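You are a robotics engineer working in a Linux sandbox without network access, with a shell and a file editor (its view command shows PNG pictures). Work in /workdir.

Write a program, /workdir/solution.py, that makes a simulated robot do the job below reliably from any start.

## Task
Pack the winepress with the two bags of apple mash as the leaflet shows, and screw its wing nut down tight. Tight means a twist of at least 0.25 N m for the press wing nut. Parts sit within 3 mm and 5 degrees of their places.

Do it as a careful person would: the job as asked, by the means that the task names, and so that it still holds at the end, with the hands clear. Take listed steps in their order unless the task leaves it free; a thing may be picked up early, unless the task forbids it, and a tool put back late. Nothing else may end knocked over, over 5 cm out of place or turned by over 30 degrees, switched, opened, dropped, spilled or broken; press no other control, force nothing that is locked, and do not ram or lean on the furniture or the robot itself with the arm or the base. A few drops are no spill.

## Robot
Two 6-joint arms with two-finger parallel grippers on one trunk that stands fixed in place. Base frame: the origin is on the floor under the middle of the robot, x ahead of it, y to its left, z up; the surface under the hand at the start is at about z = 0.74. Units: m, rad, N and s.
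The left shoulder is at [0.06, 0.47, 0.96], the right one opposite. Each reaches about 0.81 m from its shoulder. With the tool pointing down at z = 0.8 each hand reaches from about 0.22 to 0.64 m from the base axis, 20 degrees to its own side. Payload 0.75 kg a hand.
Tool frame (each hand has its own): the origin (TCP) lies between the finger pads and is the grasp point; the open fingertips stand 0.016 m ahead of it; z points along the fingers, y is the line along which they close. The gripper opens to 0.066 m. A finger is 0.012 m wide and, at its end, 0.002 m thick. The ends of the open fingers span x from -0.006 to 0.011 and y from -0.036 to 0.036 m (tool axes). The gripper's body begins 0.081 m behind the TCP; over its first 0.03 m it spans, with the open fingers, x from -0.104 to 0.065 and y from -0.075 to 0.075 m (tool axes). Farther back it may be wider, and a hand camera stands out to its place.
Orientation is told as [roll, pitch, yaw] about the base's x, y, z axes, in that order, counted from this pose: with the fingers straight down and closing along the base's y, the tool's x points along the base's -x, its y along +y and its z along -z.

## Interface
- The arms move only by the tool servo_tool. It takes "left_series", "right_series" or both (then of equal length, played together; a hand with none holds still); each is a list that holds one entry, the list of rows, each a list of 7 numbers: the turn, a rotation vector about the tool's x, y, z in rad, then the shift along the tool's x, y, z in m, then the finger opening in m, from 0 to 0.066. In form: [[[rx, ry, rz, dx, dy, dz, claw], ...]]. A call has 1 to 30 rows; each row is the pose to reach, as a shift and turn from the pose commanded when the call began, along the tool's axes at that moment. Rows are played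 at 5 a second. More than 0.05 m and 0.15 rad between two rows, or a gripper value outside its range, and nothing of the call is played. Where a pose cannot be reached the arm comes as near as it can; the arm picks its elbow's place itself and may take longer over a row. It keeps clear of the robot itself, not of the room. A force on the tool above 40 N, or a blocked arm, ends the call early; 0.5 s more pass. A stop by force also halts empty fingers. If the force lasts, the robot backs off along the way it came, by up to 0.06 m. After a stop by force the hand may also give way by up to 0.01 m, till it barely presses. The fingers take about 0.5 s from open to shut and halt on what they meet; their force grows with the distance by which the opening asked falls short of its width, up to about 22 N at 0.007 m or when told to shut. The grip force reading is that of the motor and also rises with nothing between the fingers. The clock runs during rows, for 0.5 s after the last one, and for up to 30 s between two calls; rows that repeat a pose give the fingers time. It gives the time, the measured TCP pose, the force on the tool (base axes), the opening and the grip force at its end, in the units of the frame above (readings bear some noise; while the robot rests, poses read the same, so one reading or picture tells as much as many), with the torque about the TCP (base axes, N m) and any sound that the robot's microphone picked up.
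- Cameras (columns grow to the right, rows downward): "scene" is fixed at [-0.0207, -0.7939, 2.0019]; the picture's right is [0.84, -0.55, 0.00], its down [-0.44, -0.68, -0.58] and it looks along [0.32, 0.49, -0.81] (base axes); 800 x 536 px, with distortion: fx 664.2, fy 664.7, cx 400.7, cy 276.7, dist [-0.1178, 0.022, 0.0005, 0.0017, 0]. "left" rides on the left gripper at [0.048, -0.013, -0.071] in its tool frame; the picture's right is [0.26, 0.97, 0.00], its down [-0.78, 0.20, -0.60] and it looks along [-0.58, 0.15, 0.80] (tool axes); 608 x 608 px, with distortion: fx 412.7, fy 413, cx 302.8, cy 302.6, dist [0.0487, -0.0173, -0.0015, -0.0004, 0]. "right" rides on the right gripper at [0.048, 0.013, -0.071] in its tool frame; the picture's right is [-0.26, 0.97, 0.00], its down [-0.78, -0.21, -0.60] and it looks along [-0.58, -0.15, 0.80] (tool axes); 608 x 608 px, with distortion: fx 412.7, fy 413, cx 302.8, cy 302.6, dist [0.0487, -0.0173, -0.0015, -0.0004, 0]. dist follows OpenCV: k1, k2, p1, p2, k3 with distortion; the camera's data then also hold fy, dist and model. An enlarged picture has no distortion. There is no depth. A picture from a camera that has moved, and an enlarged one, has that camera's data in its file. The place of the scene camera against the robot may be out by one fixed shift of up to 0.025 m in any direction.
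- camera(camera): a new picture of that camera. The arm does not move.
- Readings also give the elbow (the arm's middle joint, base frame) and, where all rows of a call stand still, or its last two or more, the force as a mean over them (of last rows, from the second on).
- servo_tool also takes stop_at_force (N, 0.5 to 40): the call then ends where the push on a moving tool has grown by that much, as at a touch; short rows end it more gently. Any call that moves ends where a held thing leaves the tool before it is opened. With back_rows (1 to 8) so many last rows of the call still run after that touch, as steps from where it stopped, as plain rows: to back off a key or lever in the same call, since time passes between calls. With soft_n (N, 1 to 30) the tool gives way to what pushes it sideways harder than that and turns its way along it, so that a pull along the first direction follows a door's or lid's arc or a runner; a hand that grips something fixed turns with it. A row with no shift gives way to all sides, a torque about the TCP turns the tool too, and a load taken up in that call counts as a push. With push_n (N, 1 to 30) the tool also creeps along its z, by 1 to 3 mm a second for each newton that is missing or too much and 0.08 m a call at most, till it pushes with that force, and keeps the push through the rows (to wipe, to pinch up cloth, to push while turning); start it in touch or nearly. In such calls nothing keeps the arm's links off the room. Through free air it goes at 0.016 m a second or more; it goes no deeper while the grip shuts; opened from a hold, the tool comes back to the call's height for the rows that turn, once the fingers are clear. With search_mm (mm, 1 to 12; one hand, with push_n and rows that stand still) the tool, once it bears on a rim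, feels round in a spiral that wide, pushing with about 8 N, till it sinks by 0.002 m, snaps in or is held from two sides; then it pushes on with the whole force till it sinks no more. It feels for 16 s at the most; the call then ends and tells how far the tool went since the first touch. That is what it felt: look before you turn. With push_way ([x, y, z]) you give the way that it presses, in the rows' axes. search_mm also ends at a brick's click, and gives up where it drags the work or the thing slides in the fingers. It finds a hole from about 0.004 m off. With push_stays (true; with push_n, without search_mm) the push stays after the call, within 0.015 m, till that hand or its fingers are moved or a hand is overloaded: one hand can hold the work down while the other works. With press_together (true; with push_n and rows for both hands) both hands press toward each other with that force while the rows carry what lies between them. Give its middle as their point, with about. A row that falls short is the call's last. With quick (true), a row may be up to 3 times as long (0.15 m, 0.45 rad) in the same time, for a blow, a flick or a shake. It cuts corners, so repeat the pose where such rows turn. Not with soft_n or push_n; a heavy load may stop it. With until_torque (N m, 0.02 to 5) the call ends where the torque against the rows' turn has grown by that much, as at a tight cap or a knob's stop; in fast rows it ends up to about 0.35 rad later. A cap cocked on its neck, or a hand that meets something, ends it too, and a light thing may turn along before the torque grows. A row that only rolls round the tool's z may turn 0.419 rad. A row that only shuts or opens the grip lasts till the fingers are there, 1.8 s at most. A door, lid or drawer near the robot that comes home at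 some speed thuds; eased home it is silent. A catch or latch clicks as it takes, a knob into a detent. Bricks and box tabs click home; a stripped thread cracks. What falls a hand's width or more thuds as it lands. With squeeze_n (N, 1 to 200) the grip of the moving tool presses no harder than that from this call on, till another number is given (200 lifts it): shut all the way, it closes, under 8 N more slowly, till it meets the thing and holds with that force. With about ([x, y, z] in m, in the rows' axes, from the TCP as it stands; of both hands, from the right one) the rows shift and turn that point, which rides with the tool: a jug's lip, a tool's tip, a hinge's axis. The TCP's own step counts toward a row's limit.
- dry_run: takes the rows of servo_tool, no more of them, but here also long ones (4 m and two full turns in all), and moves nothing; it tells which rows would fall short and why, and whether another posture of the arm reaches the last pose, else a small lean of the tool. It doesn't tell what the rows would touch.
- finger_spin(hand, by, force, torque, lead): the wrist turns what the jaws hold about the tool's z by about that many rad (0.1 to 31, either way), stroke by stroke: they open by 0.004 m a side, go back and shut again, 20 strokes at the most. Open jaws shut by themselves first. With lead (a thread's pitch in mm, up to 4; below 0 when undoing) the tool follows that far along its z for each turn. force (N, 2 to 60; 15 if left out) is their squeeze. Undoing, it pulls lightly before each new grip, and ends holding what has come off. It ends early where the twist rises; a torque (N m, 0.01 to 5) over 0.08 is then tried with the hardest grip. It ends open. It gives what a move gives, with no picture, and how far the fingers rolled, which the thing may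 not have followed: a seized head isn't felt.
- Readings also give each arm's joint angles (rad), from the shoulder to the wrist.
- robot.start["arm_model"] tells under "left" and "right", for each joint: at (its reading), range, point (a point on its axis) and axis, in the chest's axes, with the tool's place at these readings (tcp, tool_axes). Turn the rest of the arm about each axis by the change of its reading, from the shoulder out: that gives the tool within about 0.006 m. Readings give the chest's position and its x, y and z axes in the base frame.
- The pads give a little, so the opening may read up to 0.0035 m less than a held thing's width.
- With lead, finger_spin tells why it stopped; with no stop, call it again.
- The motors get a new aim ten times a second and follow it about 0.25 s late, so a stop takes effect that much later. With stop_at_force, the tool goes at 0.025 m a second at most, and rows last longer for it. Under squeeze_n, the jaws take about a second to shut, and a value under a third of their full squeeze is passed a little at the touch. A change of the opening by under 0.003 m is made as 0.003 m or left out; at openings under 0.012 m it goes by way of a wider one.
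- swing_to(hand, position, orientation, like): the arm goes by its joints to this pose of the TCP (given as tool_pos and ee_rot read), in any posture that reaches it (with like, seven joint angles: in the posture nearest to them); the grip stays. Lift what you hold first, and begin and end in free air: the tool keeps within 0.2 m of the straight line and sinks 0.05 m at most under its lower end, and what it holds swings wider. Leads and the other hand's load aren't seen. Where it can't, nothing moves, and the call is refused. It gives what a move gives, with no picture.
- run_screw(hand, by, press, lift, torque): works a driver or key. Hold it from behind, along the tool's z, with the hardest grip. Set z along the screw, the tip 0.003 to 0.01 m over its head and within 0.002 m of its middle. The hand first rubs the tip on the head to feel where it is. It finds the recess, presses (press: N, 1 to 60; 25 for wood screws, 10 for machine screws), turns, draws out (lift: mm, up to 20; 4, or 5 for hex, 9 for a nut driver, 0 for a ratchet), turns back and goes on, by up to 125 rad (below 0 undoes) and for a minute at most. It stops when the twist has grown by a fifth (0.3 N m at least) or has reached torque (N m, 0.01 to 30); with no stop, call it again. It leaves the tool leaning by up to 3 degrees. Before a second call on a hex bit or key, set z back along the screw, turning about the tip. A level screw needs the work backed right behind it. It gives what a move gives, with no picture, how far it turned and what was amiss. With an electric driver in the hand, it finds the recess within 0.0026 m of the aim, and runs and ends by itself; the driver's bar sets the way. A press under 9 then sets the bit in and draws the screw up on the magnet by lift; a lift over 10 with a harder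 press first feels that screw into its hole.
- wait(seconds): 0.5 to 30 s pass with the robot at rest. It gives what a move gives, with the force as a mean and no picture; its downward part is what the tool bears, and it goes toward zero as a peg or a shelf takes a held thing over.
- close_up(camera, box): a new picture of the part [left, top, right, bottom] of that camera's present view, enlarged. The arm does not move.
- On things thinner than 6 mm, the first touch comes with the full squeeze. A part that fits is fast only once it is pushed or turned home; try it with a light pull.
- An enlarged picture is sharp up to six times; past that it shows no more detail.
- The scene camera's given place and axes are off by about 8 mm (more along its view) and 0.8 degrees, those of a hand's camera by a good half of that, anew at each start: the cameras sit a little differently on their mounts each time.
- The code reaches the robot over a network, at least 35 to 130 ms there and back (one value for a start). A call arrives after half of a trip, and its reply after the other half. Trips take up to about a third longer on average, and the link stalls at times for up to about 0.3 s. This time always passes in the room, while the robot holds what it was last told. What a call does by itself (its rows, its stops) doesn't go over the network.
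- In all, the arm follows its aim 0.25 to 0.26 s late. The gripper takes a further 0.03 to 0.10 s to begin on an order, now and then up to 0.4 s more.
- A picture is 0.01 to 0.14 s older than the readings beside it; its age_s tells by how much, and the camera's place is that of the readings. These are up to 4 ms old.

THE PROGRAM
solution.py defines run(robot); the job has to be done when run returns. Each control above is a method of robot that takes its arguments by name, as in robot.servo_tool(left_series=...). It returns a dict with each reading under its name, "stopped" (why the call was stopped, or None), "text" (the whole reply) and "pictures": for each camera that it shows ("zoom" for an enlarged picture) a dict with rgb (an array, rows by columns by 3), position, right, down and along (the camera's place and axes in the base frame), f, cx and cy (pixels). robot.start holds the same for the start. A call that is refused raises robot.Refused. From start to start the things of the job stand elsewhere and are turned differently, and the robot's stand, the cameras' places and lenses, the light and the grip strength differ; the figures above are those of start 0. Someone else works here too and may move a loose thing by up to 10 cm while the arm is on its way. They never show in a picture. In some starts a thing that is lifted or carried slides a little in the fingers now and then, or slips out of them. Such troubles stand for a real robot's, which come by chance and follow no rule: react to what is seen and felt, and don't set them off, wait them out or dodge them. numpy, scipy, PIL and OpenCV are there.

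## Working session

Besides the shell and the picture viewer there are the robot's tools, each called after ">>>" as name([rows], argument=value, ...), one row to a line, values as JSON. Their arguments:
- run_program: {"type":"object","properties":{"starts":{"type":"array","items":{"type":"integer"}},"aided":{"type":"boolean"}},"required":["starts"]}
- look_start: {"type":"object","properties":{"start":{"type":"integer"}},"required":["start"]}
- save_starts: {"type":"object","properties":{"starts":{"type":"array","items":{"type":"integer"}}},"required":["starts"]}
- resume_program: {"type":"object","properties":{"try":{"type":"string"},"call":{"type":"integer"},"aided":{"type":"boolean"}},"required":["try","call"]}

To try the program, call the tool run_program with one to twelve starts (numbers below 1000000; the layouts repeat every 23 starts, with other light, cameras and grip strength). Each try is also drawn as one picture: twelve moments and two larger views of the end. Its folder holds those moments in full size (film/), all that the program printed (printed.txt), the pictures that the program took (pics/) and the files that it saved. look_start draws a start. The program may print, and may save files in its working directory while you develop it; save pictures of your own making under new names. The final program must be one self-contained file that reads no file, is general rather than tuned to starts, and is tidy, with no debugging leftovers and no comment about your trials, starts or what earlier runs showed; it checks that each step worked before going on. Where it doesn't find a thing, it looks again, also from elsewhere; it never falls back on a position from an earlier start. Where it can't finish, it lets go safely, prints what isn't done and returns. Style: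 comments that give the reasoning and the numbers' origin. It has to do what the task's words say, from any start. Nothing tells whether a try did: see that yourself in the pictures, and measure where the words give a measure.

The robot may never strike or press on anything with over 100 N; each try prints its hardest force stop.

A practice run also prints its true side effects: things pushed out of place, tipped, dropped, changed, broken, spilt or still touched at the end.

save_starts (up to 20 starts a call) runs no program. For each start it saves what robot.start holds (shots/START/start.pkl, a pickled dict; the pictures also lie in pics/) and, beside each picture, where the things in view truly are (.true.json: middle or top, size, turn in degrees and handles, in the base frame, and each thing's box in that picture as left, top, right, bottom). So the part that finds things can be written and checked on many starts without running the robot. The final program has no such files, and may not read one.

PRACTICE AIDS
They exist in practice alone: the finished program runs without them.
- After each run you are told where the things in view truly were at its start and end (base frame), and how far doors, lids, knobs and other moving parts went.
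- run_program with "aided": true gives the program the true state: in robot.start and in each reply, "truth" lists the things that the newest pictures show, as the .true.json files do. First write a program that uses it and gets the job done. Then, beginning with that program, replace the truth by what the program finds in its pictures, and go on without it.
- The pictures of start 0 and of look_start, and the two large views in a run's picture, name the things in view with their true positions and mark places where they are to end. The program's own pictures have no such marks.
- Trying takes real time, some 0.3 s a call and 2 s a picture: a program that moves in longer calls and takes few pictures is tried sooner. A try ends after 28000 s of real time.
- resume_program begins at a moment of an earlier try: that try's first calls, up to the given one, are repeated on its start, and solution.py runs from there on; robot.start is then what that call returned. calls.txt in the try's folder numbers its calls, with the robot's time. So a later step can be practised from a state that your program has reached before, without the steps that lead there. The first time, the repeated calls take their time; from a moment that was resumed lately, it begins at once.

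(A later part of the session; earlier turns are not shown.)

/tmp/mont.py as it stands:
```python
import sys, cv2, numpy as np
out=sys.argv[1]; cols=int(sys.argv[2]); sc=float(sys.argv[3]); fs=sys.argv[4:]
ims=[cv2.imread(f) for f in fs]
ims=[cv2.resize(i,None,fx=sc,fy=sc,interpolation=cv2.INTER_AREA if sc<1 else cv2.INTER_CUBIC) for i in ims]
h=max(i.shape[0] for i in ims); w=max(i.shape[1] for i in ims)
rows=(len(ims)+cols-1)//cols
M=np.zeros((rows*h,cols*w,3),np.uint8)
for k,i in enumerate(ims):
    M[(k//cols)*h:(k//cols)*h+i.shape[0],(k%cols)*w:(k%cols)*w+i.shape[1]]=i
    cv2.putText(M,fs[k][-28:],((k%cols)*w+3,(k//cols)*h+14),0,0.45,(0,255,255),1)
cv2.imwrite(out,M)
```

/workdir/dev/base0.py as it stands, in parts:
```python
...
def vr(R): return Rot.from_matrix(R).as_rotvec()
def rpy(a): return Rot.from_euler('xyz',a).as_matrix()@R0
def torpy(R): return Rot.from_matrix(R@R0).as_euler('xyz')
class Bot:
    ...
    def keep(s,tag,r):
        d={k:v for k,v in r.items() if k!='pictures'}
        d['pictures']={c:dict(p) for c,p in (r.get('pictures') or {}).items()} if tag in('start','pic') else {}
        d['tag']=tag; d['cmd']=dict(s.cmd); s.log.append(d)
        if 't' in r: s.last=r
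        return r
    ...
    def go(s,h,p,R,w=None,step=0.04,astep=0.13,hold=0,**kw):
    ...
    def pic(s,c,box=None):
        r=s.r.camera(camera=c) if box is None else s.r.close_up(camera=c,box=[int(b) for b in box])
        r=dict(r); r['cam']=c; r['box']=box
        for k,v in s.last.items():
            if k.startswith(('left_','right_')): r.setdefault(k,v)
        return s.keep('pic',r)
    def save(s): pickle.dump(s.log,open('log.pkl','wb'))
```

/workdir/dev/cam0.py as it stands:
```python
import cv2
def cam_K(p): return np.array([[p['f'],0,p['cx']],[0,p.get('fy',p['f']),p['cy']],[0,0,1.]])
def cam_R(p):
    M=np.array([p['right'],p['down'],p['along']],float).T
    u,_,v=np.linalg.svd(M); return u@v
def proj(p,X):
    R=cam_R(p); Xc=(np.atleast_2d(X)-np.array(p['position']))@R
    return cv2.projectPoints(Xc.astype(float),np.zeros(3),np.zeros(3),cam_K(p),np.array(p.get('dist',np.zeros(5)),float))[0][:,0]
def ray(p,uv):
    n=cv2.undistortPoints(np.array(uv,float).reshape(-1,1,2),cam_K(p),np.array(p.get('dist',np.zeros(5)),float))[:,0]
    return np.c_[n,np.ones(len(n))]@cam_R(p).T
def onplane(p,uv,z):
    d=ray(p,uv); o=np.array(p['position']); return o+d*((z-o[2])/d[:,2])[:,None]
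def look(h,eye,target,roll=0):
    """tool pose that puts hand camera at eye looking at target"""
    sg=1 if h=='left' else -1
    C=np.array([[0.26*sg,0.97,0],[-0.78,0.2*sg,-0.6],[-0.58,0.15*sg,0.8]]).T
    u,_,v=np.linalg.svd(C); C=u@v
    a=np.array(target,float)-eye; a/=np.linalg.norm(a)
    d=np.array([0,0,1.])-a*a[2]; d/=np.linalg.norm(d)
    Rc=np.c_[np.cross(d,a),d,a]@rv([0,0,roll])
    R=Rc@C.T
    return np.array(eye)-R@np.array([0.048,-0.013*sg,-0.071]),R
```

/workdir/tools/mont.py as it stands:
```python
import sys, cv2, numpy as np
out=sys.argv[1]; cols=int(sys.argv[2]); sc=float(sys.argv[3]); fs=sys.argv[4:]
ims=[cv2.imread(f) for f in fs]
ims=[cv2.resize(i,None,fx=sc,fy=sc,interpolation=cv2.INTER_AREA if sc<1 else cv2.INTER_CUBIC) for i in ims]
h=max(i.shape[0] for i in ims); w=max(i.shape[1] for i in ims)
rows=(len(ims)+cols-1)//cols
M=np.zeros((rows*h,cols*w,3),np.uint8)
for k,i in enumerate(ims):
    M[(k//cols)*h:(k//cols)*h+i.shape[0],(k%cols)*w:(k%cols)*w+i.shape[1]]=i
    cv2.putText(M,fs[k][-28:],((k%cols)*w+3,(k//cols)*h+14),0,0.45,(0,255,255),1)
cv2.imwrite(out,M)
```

View /workdir/v/a.png

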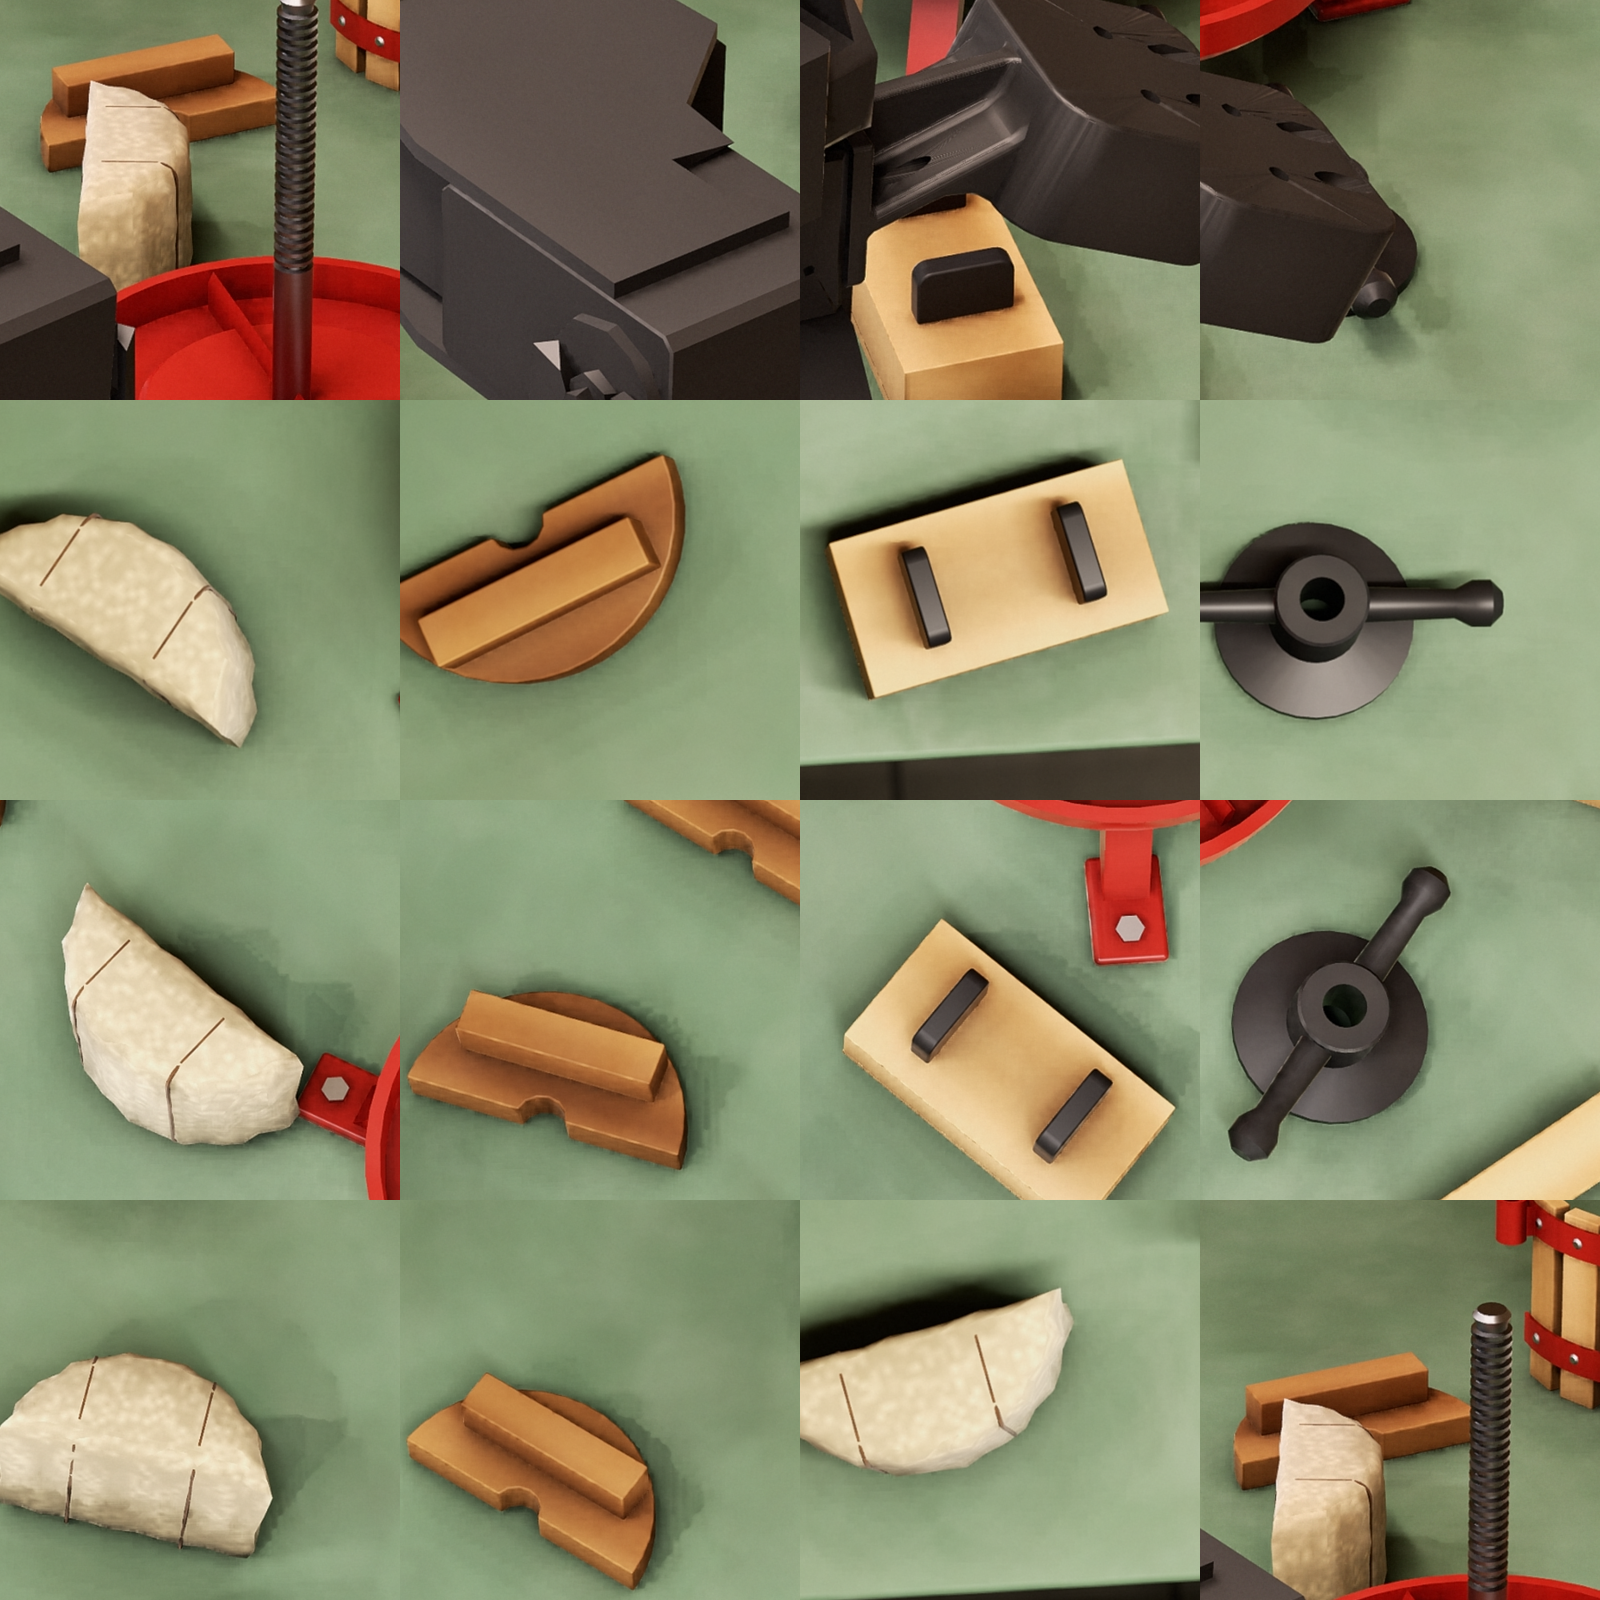

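```bash
cd /workdir; cat > dev/kin0.py <<'E'
LU=0.30594; LF=0.3; LT=0.2; AU=0.1974
QLO=np.array([-3.054,-1.815,0.035,-3.054,-1.832,-3.054]); QHI=np.array([3.054,1.221,3.106,3.054,2.199,3.054])
def Rz(a): c,s=np.cos(a),np.sin(a); return np.array([[c,-s,0],[s,c,0],[0,0,1.]])
def Ry(a): c,s=np.cos(a),np.sin(a); return np.array([[c,0,s],[0,1,0],[-s,0,c]])
def Rx(a): c,s=np.cos(a),np.sin(a); return np.array([[1,0,0],[0,c,-s],[0,s,c]])
def fk(h,q):
    m=1 if h=='right' else -1
    S=np.array([0.06,-0.47*m,0.96]); A=Rz(m*q[0])
    E=S+A@Ry(q[1]+AU)@[0,0,LU]; F=A@Ry(q[1]+q[2]); W=E+F@[0,0,LF]
    R=F@Rz(m*q[3])@Ry(q[4])@Rz(m*q[5])
    return W+R@[0,0,LT],R
def ik(h,p,R):
    m=1 if h=='right' else -1
    S=np.array([0.06,-0.47*m,0.96]); d=p-LT*R[:,2]-S; L=np.linalg.norm(d)
    c=(L*L-LU*LU-LF*LF)/(2*LU*LF)
    if abs(c)>1: return []
    e=np.arccos(c); q1=np.arctan2(d[1],d[0])
    u=np.arctan2(np.hypot(d[0],d[1]),d[2])-np.arctan2(LF*np.sin(e),LU+LF*np.cos(e))
    M=(Rz(q1)@Ry(u+e)).T@R; out=[]
    for s in (1,-1):
        q=np.array([m*q1,u-AU,e+AU,m*np.arctan2(s*M[1,2],s*M[0,2]),s*np.arccos(np.clip(M[2,2],-1,1)),m*np.arctan2(s*M[2,1],-s*M[2,0])])
        if (q>QLO).all() and (q<QHI).all(): out.append(q)
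    return out
def q6(q7): return np.array(q7)[[0,1,3,4,5,6]]
def q7(q): return [float(x) for x in np.insert(q,2,0)]
def swing(b,h,p,R):
    qs=ik(h,np.array(p),R); q0=q6(b.last[h+'_joint angles'])
    if not qs: print('no ik',p); return False
    q=min(qs,key=lambda q:np.abs(q-q0).sum())
    try: r=b.r.swing_to(hand=h,position=[float(x) for x in p],orientation=[float(x) for x in torpy(R)],like=q7(q))
    except b.r.Refused as e: print('refused',e); return False
    b.cmd[h]=(np.array(p),R); b.keep('swing',r); return True
E
cat dev/base0.py dev/kin0.py - > /tmp/t.py <<'E'
L=pickle.load(open('/workdir/runs/004_start2/log.pkl','rb'))
for d in L[:6]:
  if 't' in d:
    for h in ('left','right'):
        p,R=fk(h,q6(d[h+'_joint angles'])); print(np.round(p-d[h+'_tool_pos'],4),np.round(torpy(R)-d[h+'_ee_rot'],3),np.round(ik(h,p,R)[0]-q6(d[h+'_joint angles']),4))
E
python3 /tmp/t.py
cat dev/base0.py dev/cam0.py dev/kin0.py - > solution.py <<'E'
def run(robot):
    b=Bot(robot)
    b.go('left',[0.2,0.4,1.05],rpy([0,0,0]))
    sc=robot.start['pictures']['scene']
    P=np.array([0.55,0.36,1.05])
    a=P-sc['position']; a/=np.linalg.norm(a)
    z=np.array([1,0,0.]); z-=a*(a@z); z/=np.linalg.norm(z)
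    def zz(c,hw):
        u,v=proj(sc,c)[0]; u=np.clip(u,hw,800-hw); v=np.clip(v,hw*.67,536-hw*.67)
        b.pic('scene',[u-hw,v-hw*.67,u+hw,v+hw*.67])
    for k,w in ((0,0.066),(1,0.066),(2,0.066),(2,0.02),(0,0.0),(1,0.0)):
        R=np.c_[a,np.cross(z,a),z]@Rz(k*np.pi/2)
        if swing(b,'left',P,R):
            b.go('left',P,R,w=w,hold=2)
            zz(P-0.09*z,130); b.pic('left'); print(k,w,b.last['left_width'],b.last['left_joint angles'])
    b.save()
E
```

```text
[ 0.0003  0.0002 -0.0001] [-0.     0.    -0.001] [ 0. -0.  0.  0.  0.  0.]
[ 0.0002 -0.0002 -0.0004] [-0.001  0.002 -0.   ] [ 0. -0.  0.  0. -0.  0.]
[ 0.0004  0.0002 -0.0002] [-0.  0.  0.] [-0. -0.  0.  0.  0.  0.]
[ 0.0001 -0.0001 -0.0004] [-0.001  0.002 -0.   ] [ 0. -0.  0.  0. -0.  0.]
[-0.0002 -0.0001 -0.0001] [0.001 0.003 0.001] [-0. -0. -0. -0.  0.  0.]
[0.0001 0.0003 0.0002] [-0.001  0.001  0.003] [-0. -0.  0.  0.  0. -0.]
[ 0.0004 -0.0005  0.0001] [-0.     0.001  0.001] [-0. -0.  0.  0. -0.  0.]
[0.0001 0.0003 0.0001] [ 0.    -0.001 -0.   ] [ 0.  0. -0.  0.  0.  0.]
[ 0.0002 -0.0004 -0.0002] [0.    0.002 0.001] [-0. -0. -0. -0.  0. -0.]
[-0.      0.0005  0.    ] [ 0.001 -0.     0.   ] [ 0.  0. -0. -0.  0.  0.]
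```

>>> run_program(starts=[6])

```text
start 6: the program ran to its end; ended at 3 s after 7 calls; force stops 0; side effects: none; picture: runs/006_start6/film.png
truly, at the start (base frame, m): apple mash bag middle [0.412, -0.059, 0.774], turned -4.0 degrees; basket half middle [0.569, 0.131, 0.785], turned 74.0 degrees; locking pin middle [0.405, -0.207, 0.768], turned -102.0 degrees; press board middle [0.392, 0.067, 0.755], turned -95.0 degrees; press block middle [0.369, -0.35, 0.751], turned -110.0 degrees; press block middle [0.716, -0.208, 0.751], turned -120.0 degrees; apple mash bag middle [0.713, 0.318, 0.774], turned -169.0 degrees; basket half middle [0.574, -0.441, 0.785], turned 91.0 degrees; locking pin middle [0.395, -0.258, 0.768], turned -102.0 degrees; press board middle [0.433, 0.247, 0.755], turned -170.0 degrees; press block middle [0.486, -0.532, 0.751], turned -101.0 degrees; press block middle [0.452, -0.406, 0.751], turned -139.0 degrees; press wing nut middle [0.54, -0.233, 0.757], turned -179.0 degrees; pin holder middle [0.4, -0.233, 0.755], turned -102.0 degrees
truly, at the end (base frame, m): apple mash bag middle [0.412, -0.059, 0.774], turned -4.0 degrees; basket half middle [0.569, 0.131, 0.785], turned 74.0 degrees; locking pin middle [0.405, -0.207, 0.768], turned -102.0 degrees; press board middle [0.392, 0.067, 0.755], turned -95.0 degrees; press block middle [0.369, -0.35, 0.751], turned -110.0 degrees; press block middle [0.716, -0.208, 0.751], turned -120.0 degrees; apple mash bag middle [0.713, 0.318, 0.774], turned -169.0 degrees; basket half middle [0.574, -0.441, 0.785], turned 91.0 degrees; locking pin middle [0.395, -0.258, 0.768], turned -102.0 degrees; press board middle [0.433, 0.247, 0.755], turned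 -170.0 degrees; press block middle [0.486, -0.532, 0.751], turned -101.0 degrees; press block middle [0.452, -0.406, 0.751], turned -139.0 degrees; press wing nut middle [0.54, -0.233, 0.757], turned -179.0 degrees; pin holder middle [0.4, -0.233, 0.755], turned -102.0 degrees
refused it found no way there; nothing moved
refused it found no way there; nothing moved
refused it found no way there; nothing moved
refused it found no way there; nothing moved
refused it found no way there; nothing moved
refused it found no way there; nothing moved
```

```bash
cd /workdir; cat >> dev/kin0.py <<'E'
def follow(b,h,poses,w=None,hold=0,**kw):
    if w is not None: b.w[h]=w
    poses=list(poses)+[poses[-1]]*hold
    for i in range(0,len(poses),30):
        p0,Ra=b.cmd[h]
        rows=[[*map(float,vr(Ra.T@R)),*map(float,Ra.T@(p-p0)),b.w[h]] for p,R in poses[i:i+30]]
        r=b.r.servo_tool(**{h+'_series':[rows]},**kw); b.cmd[h]=poses[i:i+30][-1]; b.keep('go',r)
        if r['stopped']: print('stopped',r['stopped']); return False
    return True
def jmove(b,h,p,R,w=None,hold=0):
    qs=ik(h,np.array(p),R); q0=q6(b.last[h+'_joint angles'])
    if not qs: print('no ik',p); return False
    q=min(qs,key=lambda q:np.abs(q-q0).sum())
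    c=ik(h,*b.cmd[h])
    if c: q0=min(c,key=lambda q:np.abs(q-q0).sum())
    n=1
    while True:
        P=[b.cmd[h]]+[fk(h,q0+(q-q0)*k/n) for k in range(1,n+1)]
        if all(np.linalg.norm(a[0]-c[0])<0.045 and np.linalg.norm(vr(a[1].T@c[1]))<0.14 for a,c in zip(P,P[1:])): break
        n+=1
    return follow(b,h,P[1:],w,hold)
E
cat dev/base0.py dev/cam0.py dev/kin0.py - > solution.py <<'E'
def run(robot):
    b=Bot(robot)
    b.go('left',[0.25,0.4,1.1],rpy([0,0,0]))
    sc=robot.start['pictures']['scene']
    P=np.array([0.6,0.36,1.1])
    a=P-sc['position']; a/=np.linalg.norm(a)
    z=np.array([1,0,0.]); z-=a*(a@z); z/=np.linalg.norm(z)
    def zz(c,hw):
        u,v=proj(sc,c)[0]; u=np.clip(u,hw,800-hw); v=np.clip(v,hw*.67,536-hw*.67)
        b.pic('scene',[u-hw,v-hw*.67,u+hw,v+hw*.67])
    for k,w in ((0,0.066),(1,0.066),(1.9,0.066),(1.9,0.02),(1,0.02),(0,0.0)):
        R=np.c_[a,np.cross(z,a),z]@Rz(k*np.pi/2)
        if jmove(b,'left',P,R,w=w,hold=2):
            zz(P-0.09*z,150); b.pic('left'); print(k,w,b.last['left_width'],b.last['left_joint angles'])
    b.save()
E
```

```text
(no output)
```

>>> run_program(starts=[6])

```text
start 6: the program ran to its end; ended at 33 s after 21 calls; force stops 0; side effects: none; picture: runs/007_start6/film.png
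truly, at the start (base frame, m): apple mash bag middle [0.412, -0.059, 0.774], turned -4.0 degrees; basket half middle [0.569, 0.131, 0.785], turned 74.0 degrees; locking pin middle [0.405, -0.207, 0.768], turned -102.0 degrees; press board middle [0.392, 0.067, 0.755], turned -95.0 degrees; press block middle [0.369, -0.35, 0.751], turned -110.0 degrees; press block middle [0.716, -0.208, 0.751], turned -120.0 degrees; apple mash bag middle [0.713, 0.318, 0.774], turned -169.0 degrees; basket half middle [0.574, -0.441, 0.785], turned 91.0 degrees; locking pin middle [0.395, -0.258, 0.768], turned -102.0 degrees; press board middle [0.433, 0.247, 0.755], turned -170.0 degrees; press block middle [0.486, -0.532, 0.751], turned -101.0 degrees; press block middle [0.452, -0.406, 0.751], turned -139.0 degrees; press wing nut middle [0.54, -0.233, 0.757], turned -179.0 degrees; pin holder middle [0.4, -0.233, 0.755], turned -102.0 degrees
truly, at the end (base frame, m): apple mash bag middle [0.412, -0.059, 0.774], turned -4.0 degrees; basket half middle [0.569, 0.131, 0.785], turned 74.0 degrees; locking pin middle [0.405, -0.207, 0.768], turned -102.0 degrees; press board middle [0.392, 0.067, 0.755], turned -95.0 degrees; press block middle [0.369, -0.35, 0.751], turned -110.0 degrees; press block middle [0.716, -0.208, 0.751], turned -120.0 degrees; apple mash bag middle [0.713, 0.318, 0.774], turned -169.0 degrees; basket half middle [0.574, -0.441, 0.785], turned 91.0 degrees; locking pin middle [0.395, -0.258, 0.768], turned -102.0 degrees; press board middle [0.433, 0.247, 0.755], turned -170.0 degrees; press block middle [0.486, -0.532, 0.751], turned -101.0 degrees; press block middle [0.452, -0.406, 0.751], turned -139.0 degrees; press wing nut middle [0.54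, -0.233, 0.757], turned -179.0 degrees; pin holder middle [0.4, -0.233, 0.755], turned -102.0 degrees
0 0.066 0.066 [0.192, 0.326, 0.0, 2.004, -0.026, -1.192, -0.457]
1 0.066 0.066 [0.192, 0.332, 0.0, 2.005, -0.026, -1.199, -2.032]
1.9 0.066 0.066 [0.192, 0.333, 0.0, 2.007, -0.023, -1.197, 2.833]
1.9 0.02 0.0198 [0.192, 0.333, 0.0, 2.007, -0.023, -1.196, 2.833]
1 0.02 0.0198 [0.192, 0.335, 0.0, 2.007, -0.024, -1.194, -2.033]
0 0.0 0.0 [0.192, 0.335, 0.0, 2.007, -0.026, -1.196, -0.466]
```

```bash
cd /workdir; cat dev/base0.py dev/cam0.py dev/kin0.py - > /tmp/t.py <<'E'
L=pickle.load(open('/workdir/runs/007_start6/log.pkl','rb'))
ims=[]
for d in L:
    if d['tag']=='pic' and 'zoom' in d['pictures']:
        p=d['pictures']['zoom']; P=np.array(d['left_tool_pos']); R=rpy(d['left_ee_rot'])
        a=P-p['position']; 
        # resample onto the tool plane through the tool axis, 3 px/mm
        ax=R[:,1] if abs(R[:,0]@a)>abs(R[:,1]@a) else R[:,0]
        zz,ww=np.meshgrid(np.arange(-220,40,1/3)/1000,np.arange(-130,130,1/3)[::1]/1000)
        X=P+zz.reshape(-1,1)*R[:,2]+ww.reshape(-1,1)*ax
        Xc=(X-p['position'])@cam_R(p); uv=(Xc[:,:2]/Xc[:,2:]*p['f']+[p['cx'],p['cy']]).reshape(*zz.shape,2).astype(np.float32)
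        im=cv2.remap((255*(p['rgb'][...,::-1]/255.)**0.6).astype(np.uint8),uv,None,cv2.INTER_CUBIC)
        for z in range(-220,40,20):
            for w in range(-120,130,20): cv2.circle(im,((z+220)*3,(w+130)*3),3 if w==0 or z==0 else 1,(0,255,255) if w and z else (0,0,255),-1)
        ims.append(im)
cv2.imwrite('/workdir/v/a.png',np.vstack([np.hstack([ims[0],ims[1]]),np.hstack([ims[3],ims[5]])]))
E
python3 /tmp/t.py
```

```text
(no output)
```

View /workdir/v/a.png

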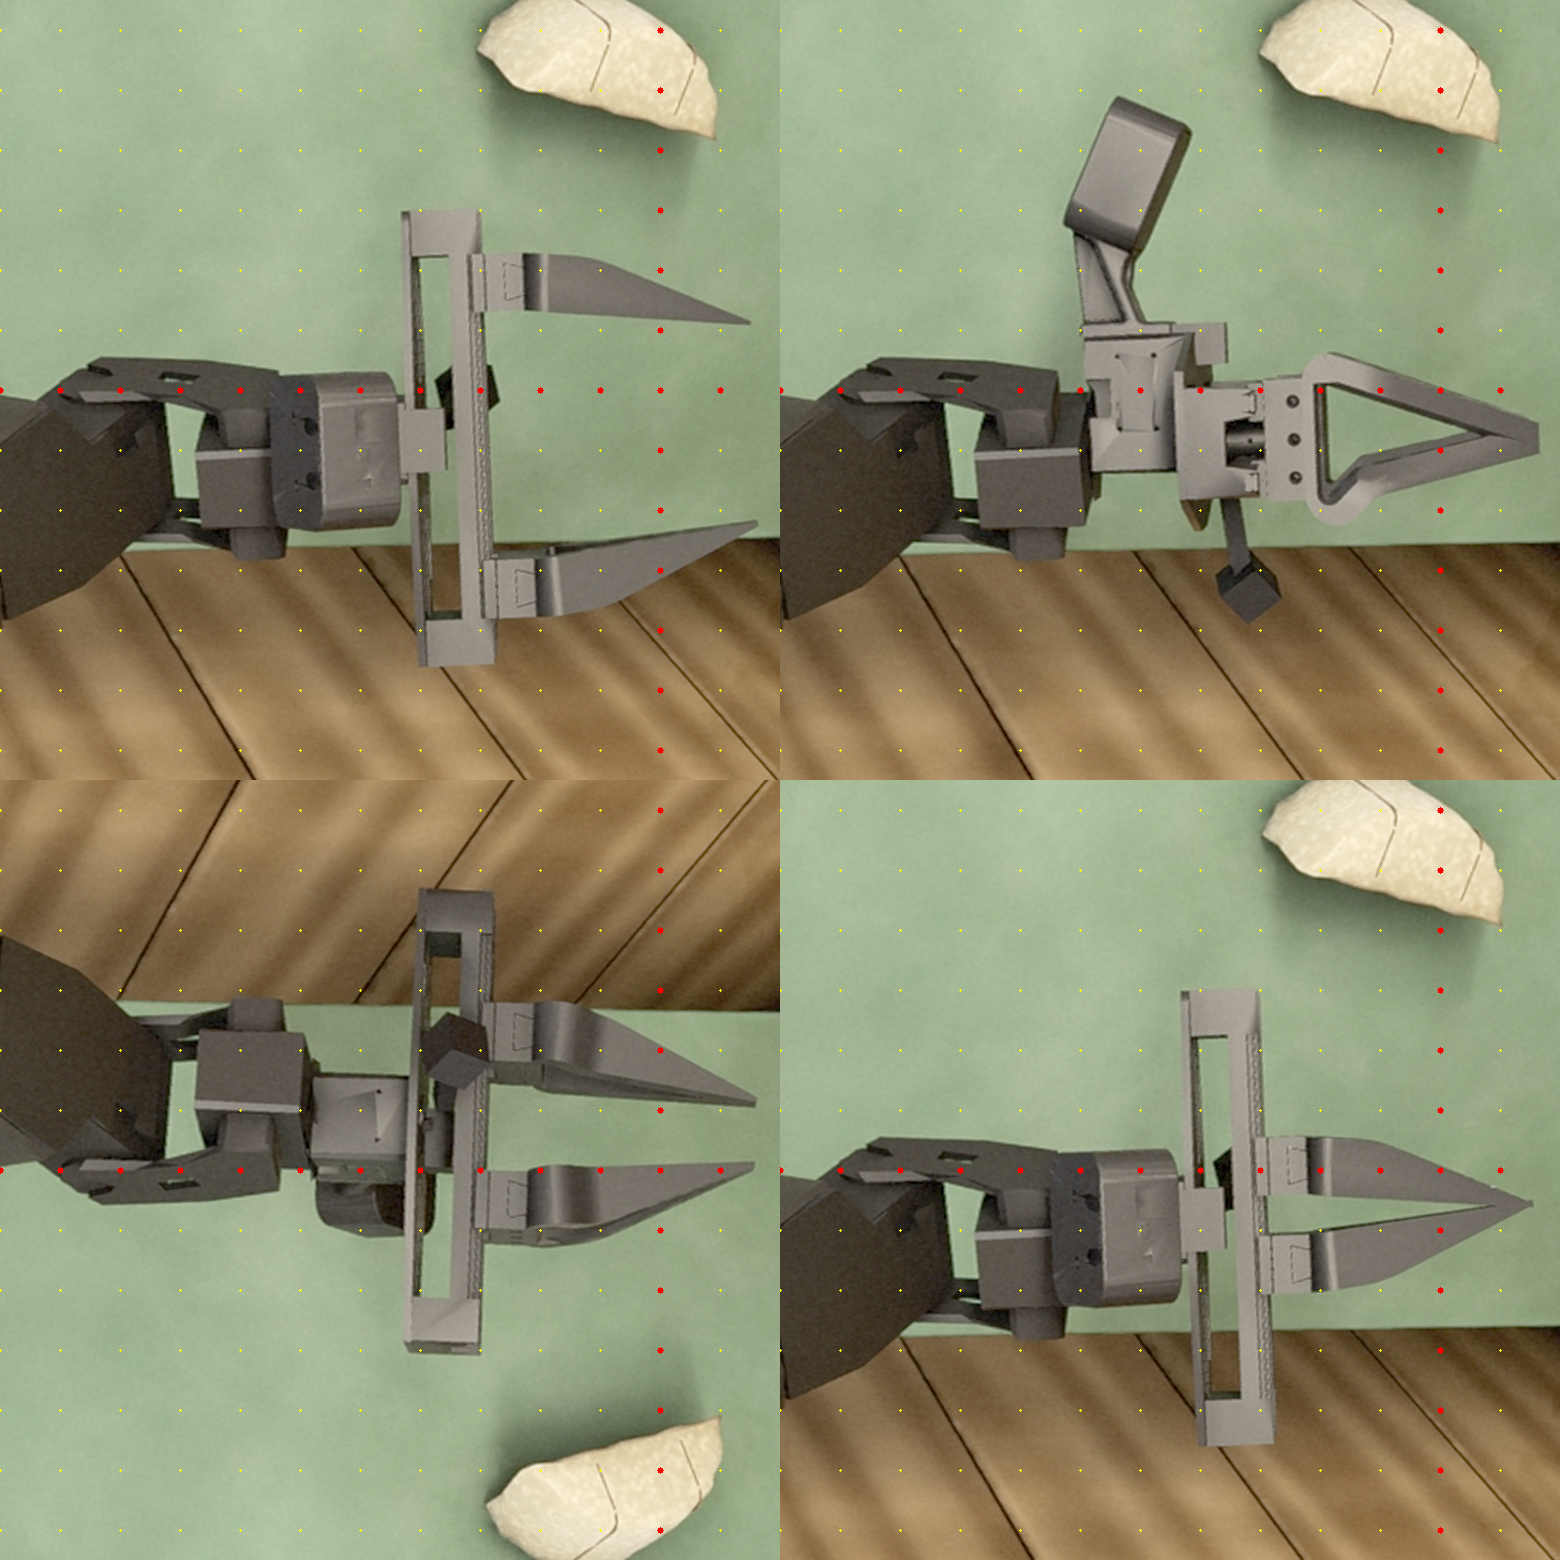

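```bash
cd /workdir; cat dev/base0.py dev/cam0.py dev/kin0.py - > solution.py <<'E'
def run(robot):
    b=Bot(robot)
    jmove(b,'left',[0.2,0.45,1.05],rpy([0,0,0]),hold=2)
    jmove(b,'right',[0.3,-0.45,1.05],rpy([0,0,0]),hold=2)
    r=b.pic('scene'); sc=r['pictures']['scene']
    P=np.array([0.44,-0.1,0.81])
    def zz(c,hw):
        u,v=proj(sc,c)[0]; u=np.clip(u,hw,800-hw); v=np.clip(v,hw*.67,536-hw*.67)
        b.pic('scene',[u-hw,v-hw*.67,u+hw,v+hw*.67])
    zz(P,75)
    for t in r['truth']:
        if t['name'] not in('locking pin','leaflet'): zz(t['centre'],66)
    p,R=look('right',np.array([0.54,-0.05,1.08]),[0.8,-0.03,0.87])
    jmove(b,'right',[0.4,-0.3,1.15],R,hold=0)
    jmove(b,'right',p,R,hold=3)
    b.pic('right')
    for v in (120,220,320,420):
        for u in (120,220,320,420):
            b.pic('right',[u-65,v-65,u+65,v+65])
    jmove(b,'right',[0.4,-0.3,1.15],R,hold=0)
    for eye in ([0.3,-0.3,1.12],[0.42,-0.32,1.1],[0.25,-0.12,1.12],[0.25,-0.3,1.0],[0.4,-0.4,0.98],[0.5,-0.3,1.1],[0.33,-0.2,1.2]):
      for roll in (0,-0.8):
        p,R=look('right',np.array(eye),P+[0,0,0.04],roll)
        if jmove(b,'right',p,R,hold=3): b.pic('right')
    jmove(b,'right',[0.3,-0.45,1.05],rpy([0,0,0]),hold=2)
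    for eye in ([0.3,0.15,1.12],[0.42,0.15,1.1],[0.25,0.05,1.12],[0.25,0.15,1.0],[0.4,0.2,0.98],[0.5,0.2,1.1]):
      for roll in (0,0.8):
        p,R=look('left',np.array(eye),P+[0,0,0.04],roll)
        if jmove(b,'left',p,R,hold=3): b.pic('left')
    b.save()
E
```

```text
(no output)
```

>>> run_program(starts=[2], aided=true)

```text
start 2: the program ran to its end; ended at 88 s after 88 calls; force stops 0; side effects: none; picture: runs/008_start2/film.png
truly, at the start (base frame, m): apple mash bag middle [0.369, 0.16, 0.774], turned 29.0 degrees; basket half middle [0.498, 0.112, 0.785], turned -101.0 degrees; locking pin middle [0.343, -0.222, 0.768], turned -129.0 degrees; press board middle [0.326, 0.361, 0.755], turned 140.0 degrees; press block middle [0.509, -0.498, 0.751], turned 20.0 degrees; press block middle [0.444, -0.412, 0.751], turned -107.0 degrees; apple mash bag middle [0.296, -0.098, 0.774], turned 75.0 degrees; basket half middle [0.585, -0.157, 0.785], turned 86.0 degrees; locking pin middle [0.31, -0.262, 0.768], turned -129.0 degrees; press board middle [0.538, 0.361, 0.755], turned 130.0 degrees; press block middle [0.309, -0.393, 0.751], turned -65.0 degrees; press block middle [0.621, -0.412, 0.751], turned 55.0 degrees; press wing nut middle [0.573, -0.297, 0.757], turned -176.0 degrees; pin holder middle [0.327, -0.242, 0.755], turned -129.0 degrees
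truly, at the end (base frame, m): apple mash bag middle [0.369, 0.16, 0.774], turned 29.0 degrees; basket half middle [0.498, 0.112, 0.785], turned -101.0 degrees; locking pin middle [0.343, -0.222, 0.768], turned -129.0 degrees; press board middle [0.326, 0.361, 0.755], turned 140.0 degrees; press block middle [0.509, -0.498, 0.751], turned 20.0 degrees; press block middle [0.444, -0.412, 0.751], turned -107.0 degrees; apple mash bag middle [0.296, -0.098, 0.774], turned 75.0 degrees; basket half middle [0.585, -0.157, 0.785], turned 86.0 degrees; locking pin middle [0.31, -0.262, 0.768], turned -129.0 degrees; press board middle [0.538, 0.361, 0.755], turned 130.0 degrees; press block middle [0.309, -0.393, 0.751], turned -65.0 degrees; press block middle [0.621, -0.412, 0.751], turned 55.0 degrees; press wing nut middle [0.573, -0.297, 0.757], turned -176.0 degrees; pin holder middle [0.327, -0.242, 0.755], turned -129.0 degrees; leaflet middle [0.802, -0.028, 0.873], turned -96.0 degrees
no ik [ 0.60565098 -0.04529683  1.02359229]
```

```bash
cd /workdir; ls runs/008_start2/pics | grep png | tr '\n' ' '; python3 tools/mont.py v/a.png 5 0.5 $(ls runs/008_start2/pics/*right.png | tail -n +2) $(ls runs/008_start2/pics/*left.png | tail -n +2 | head -10)
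```

```text
000_left.png 000_right.png 000_scene.png 004_scene.png 005_zoom.png 006_zoom.png 007_zoom.png 008_zoom.png 009_zoom.png 010_zoom.png 011_zoom.png 012_zoom.png 013_zoom.png 014_zoom.png 015_zoom.png 016_zoom.png 017_zoom.png 019_right.png 020_zoom.png 021_zoom.png 022_zoom.png 023_zoom.png 024_zoom.png 025_zoom.png 026_zoom.png 027_zoom.png 028_zoom.png 029_zoom.png 030_zoom.png 031_zoom.png 032_zoom.png 033_zoom.png 034_zoom.png 035_zoom.png 039_right.png 042_right.png 044_right.png 046_right.png 049_right.png 051_right.png 054_right.png 056_right.png 059_right.png 061_right.png 064_right.png 066_right.png 069_right.png 071_right.png 075_left.png 078_left.png 080_left.png 082_left.png 085_left.png 088_left.png 090_left.png 093_left.png 095_left.png 098_left.png 100_left.png 102_left.png 
```

View /workdir/v/a.png

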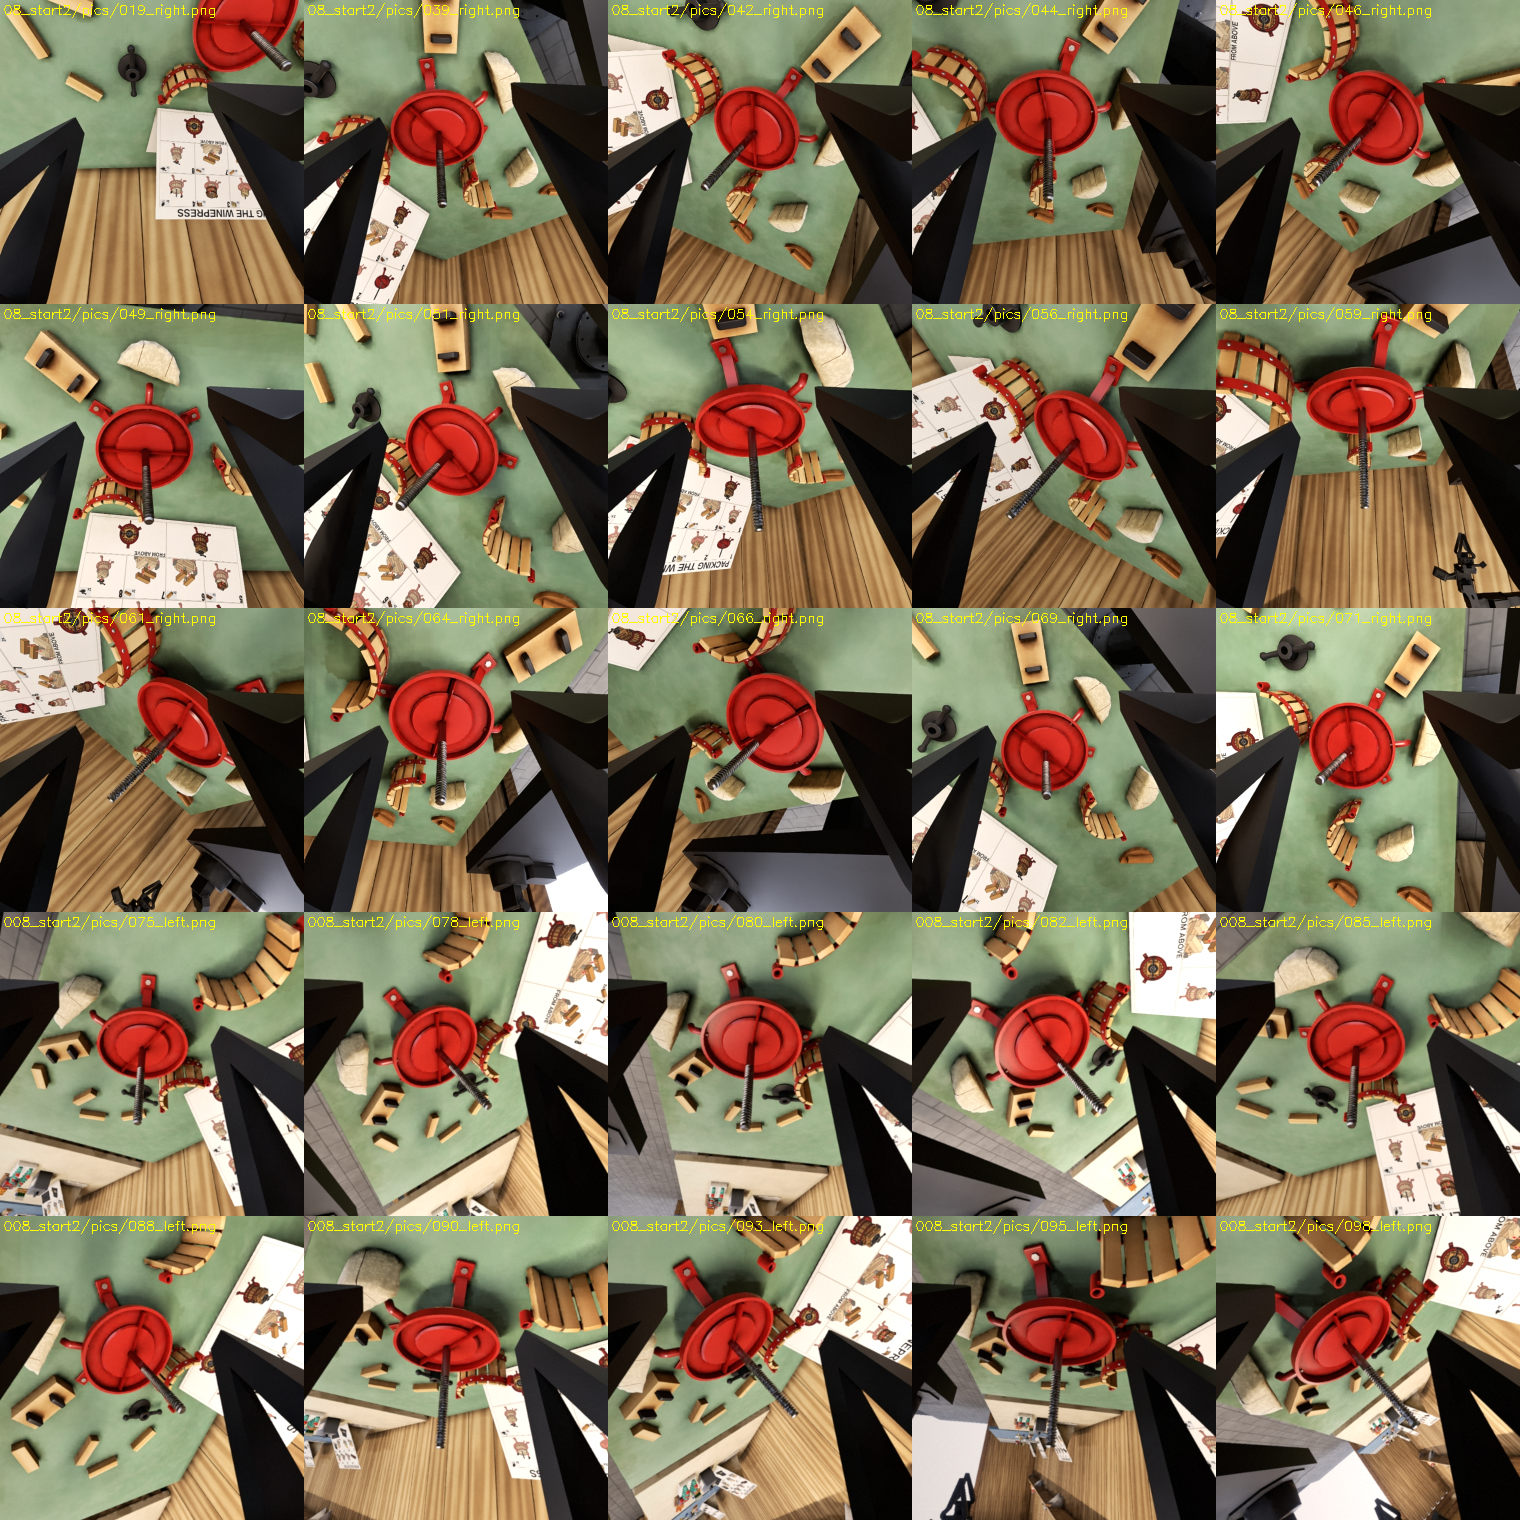

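```bash
cd /workdir; python3 - <<'E'
import cv2,numpy as np
a=cv2.imread('runs/008_start2/pics/027_zoom.png'); print(a.shape)
cv2.imwrite('v/a.png',cv2.resize(a[290:608,10:330][::-1,::-1],None,fx=3,fy=3,interpolation=cv2.INTER_CUBIC))
E
```

```text
(608, 608, 3)
```

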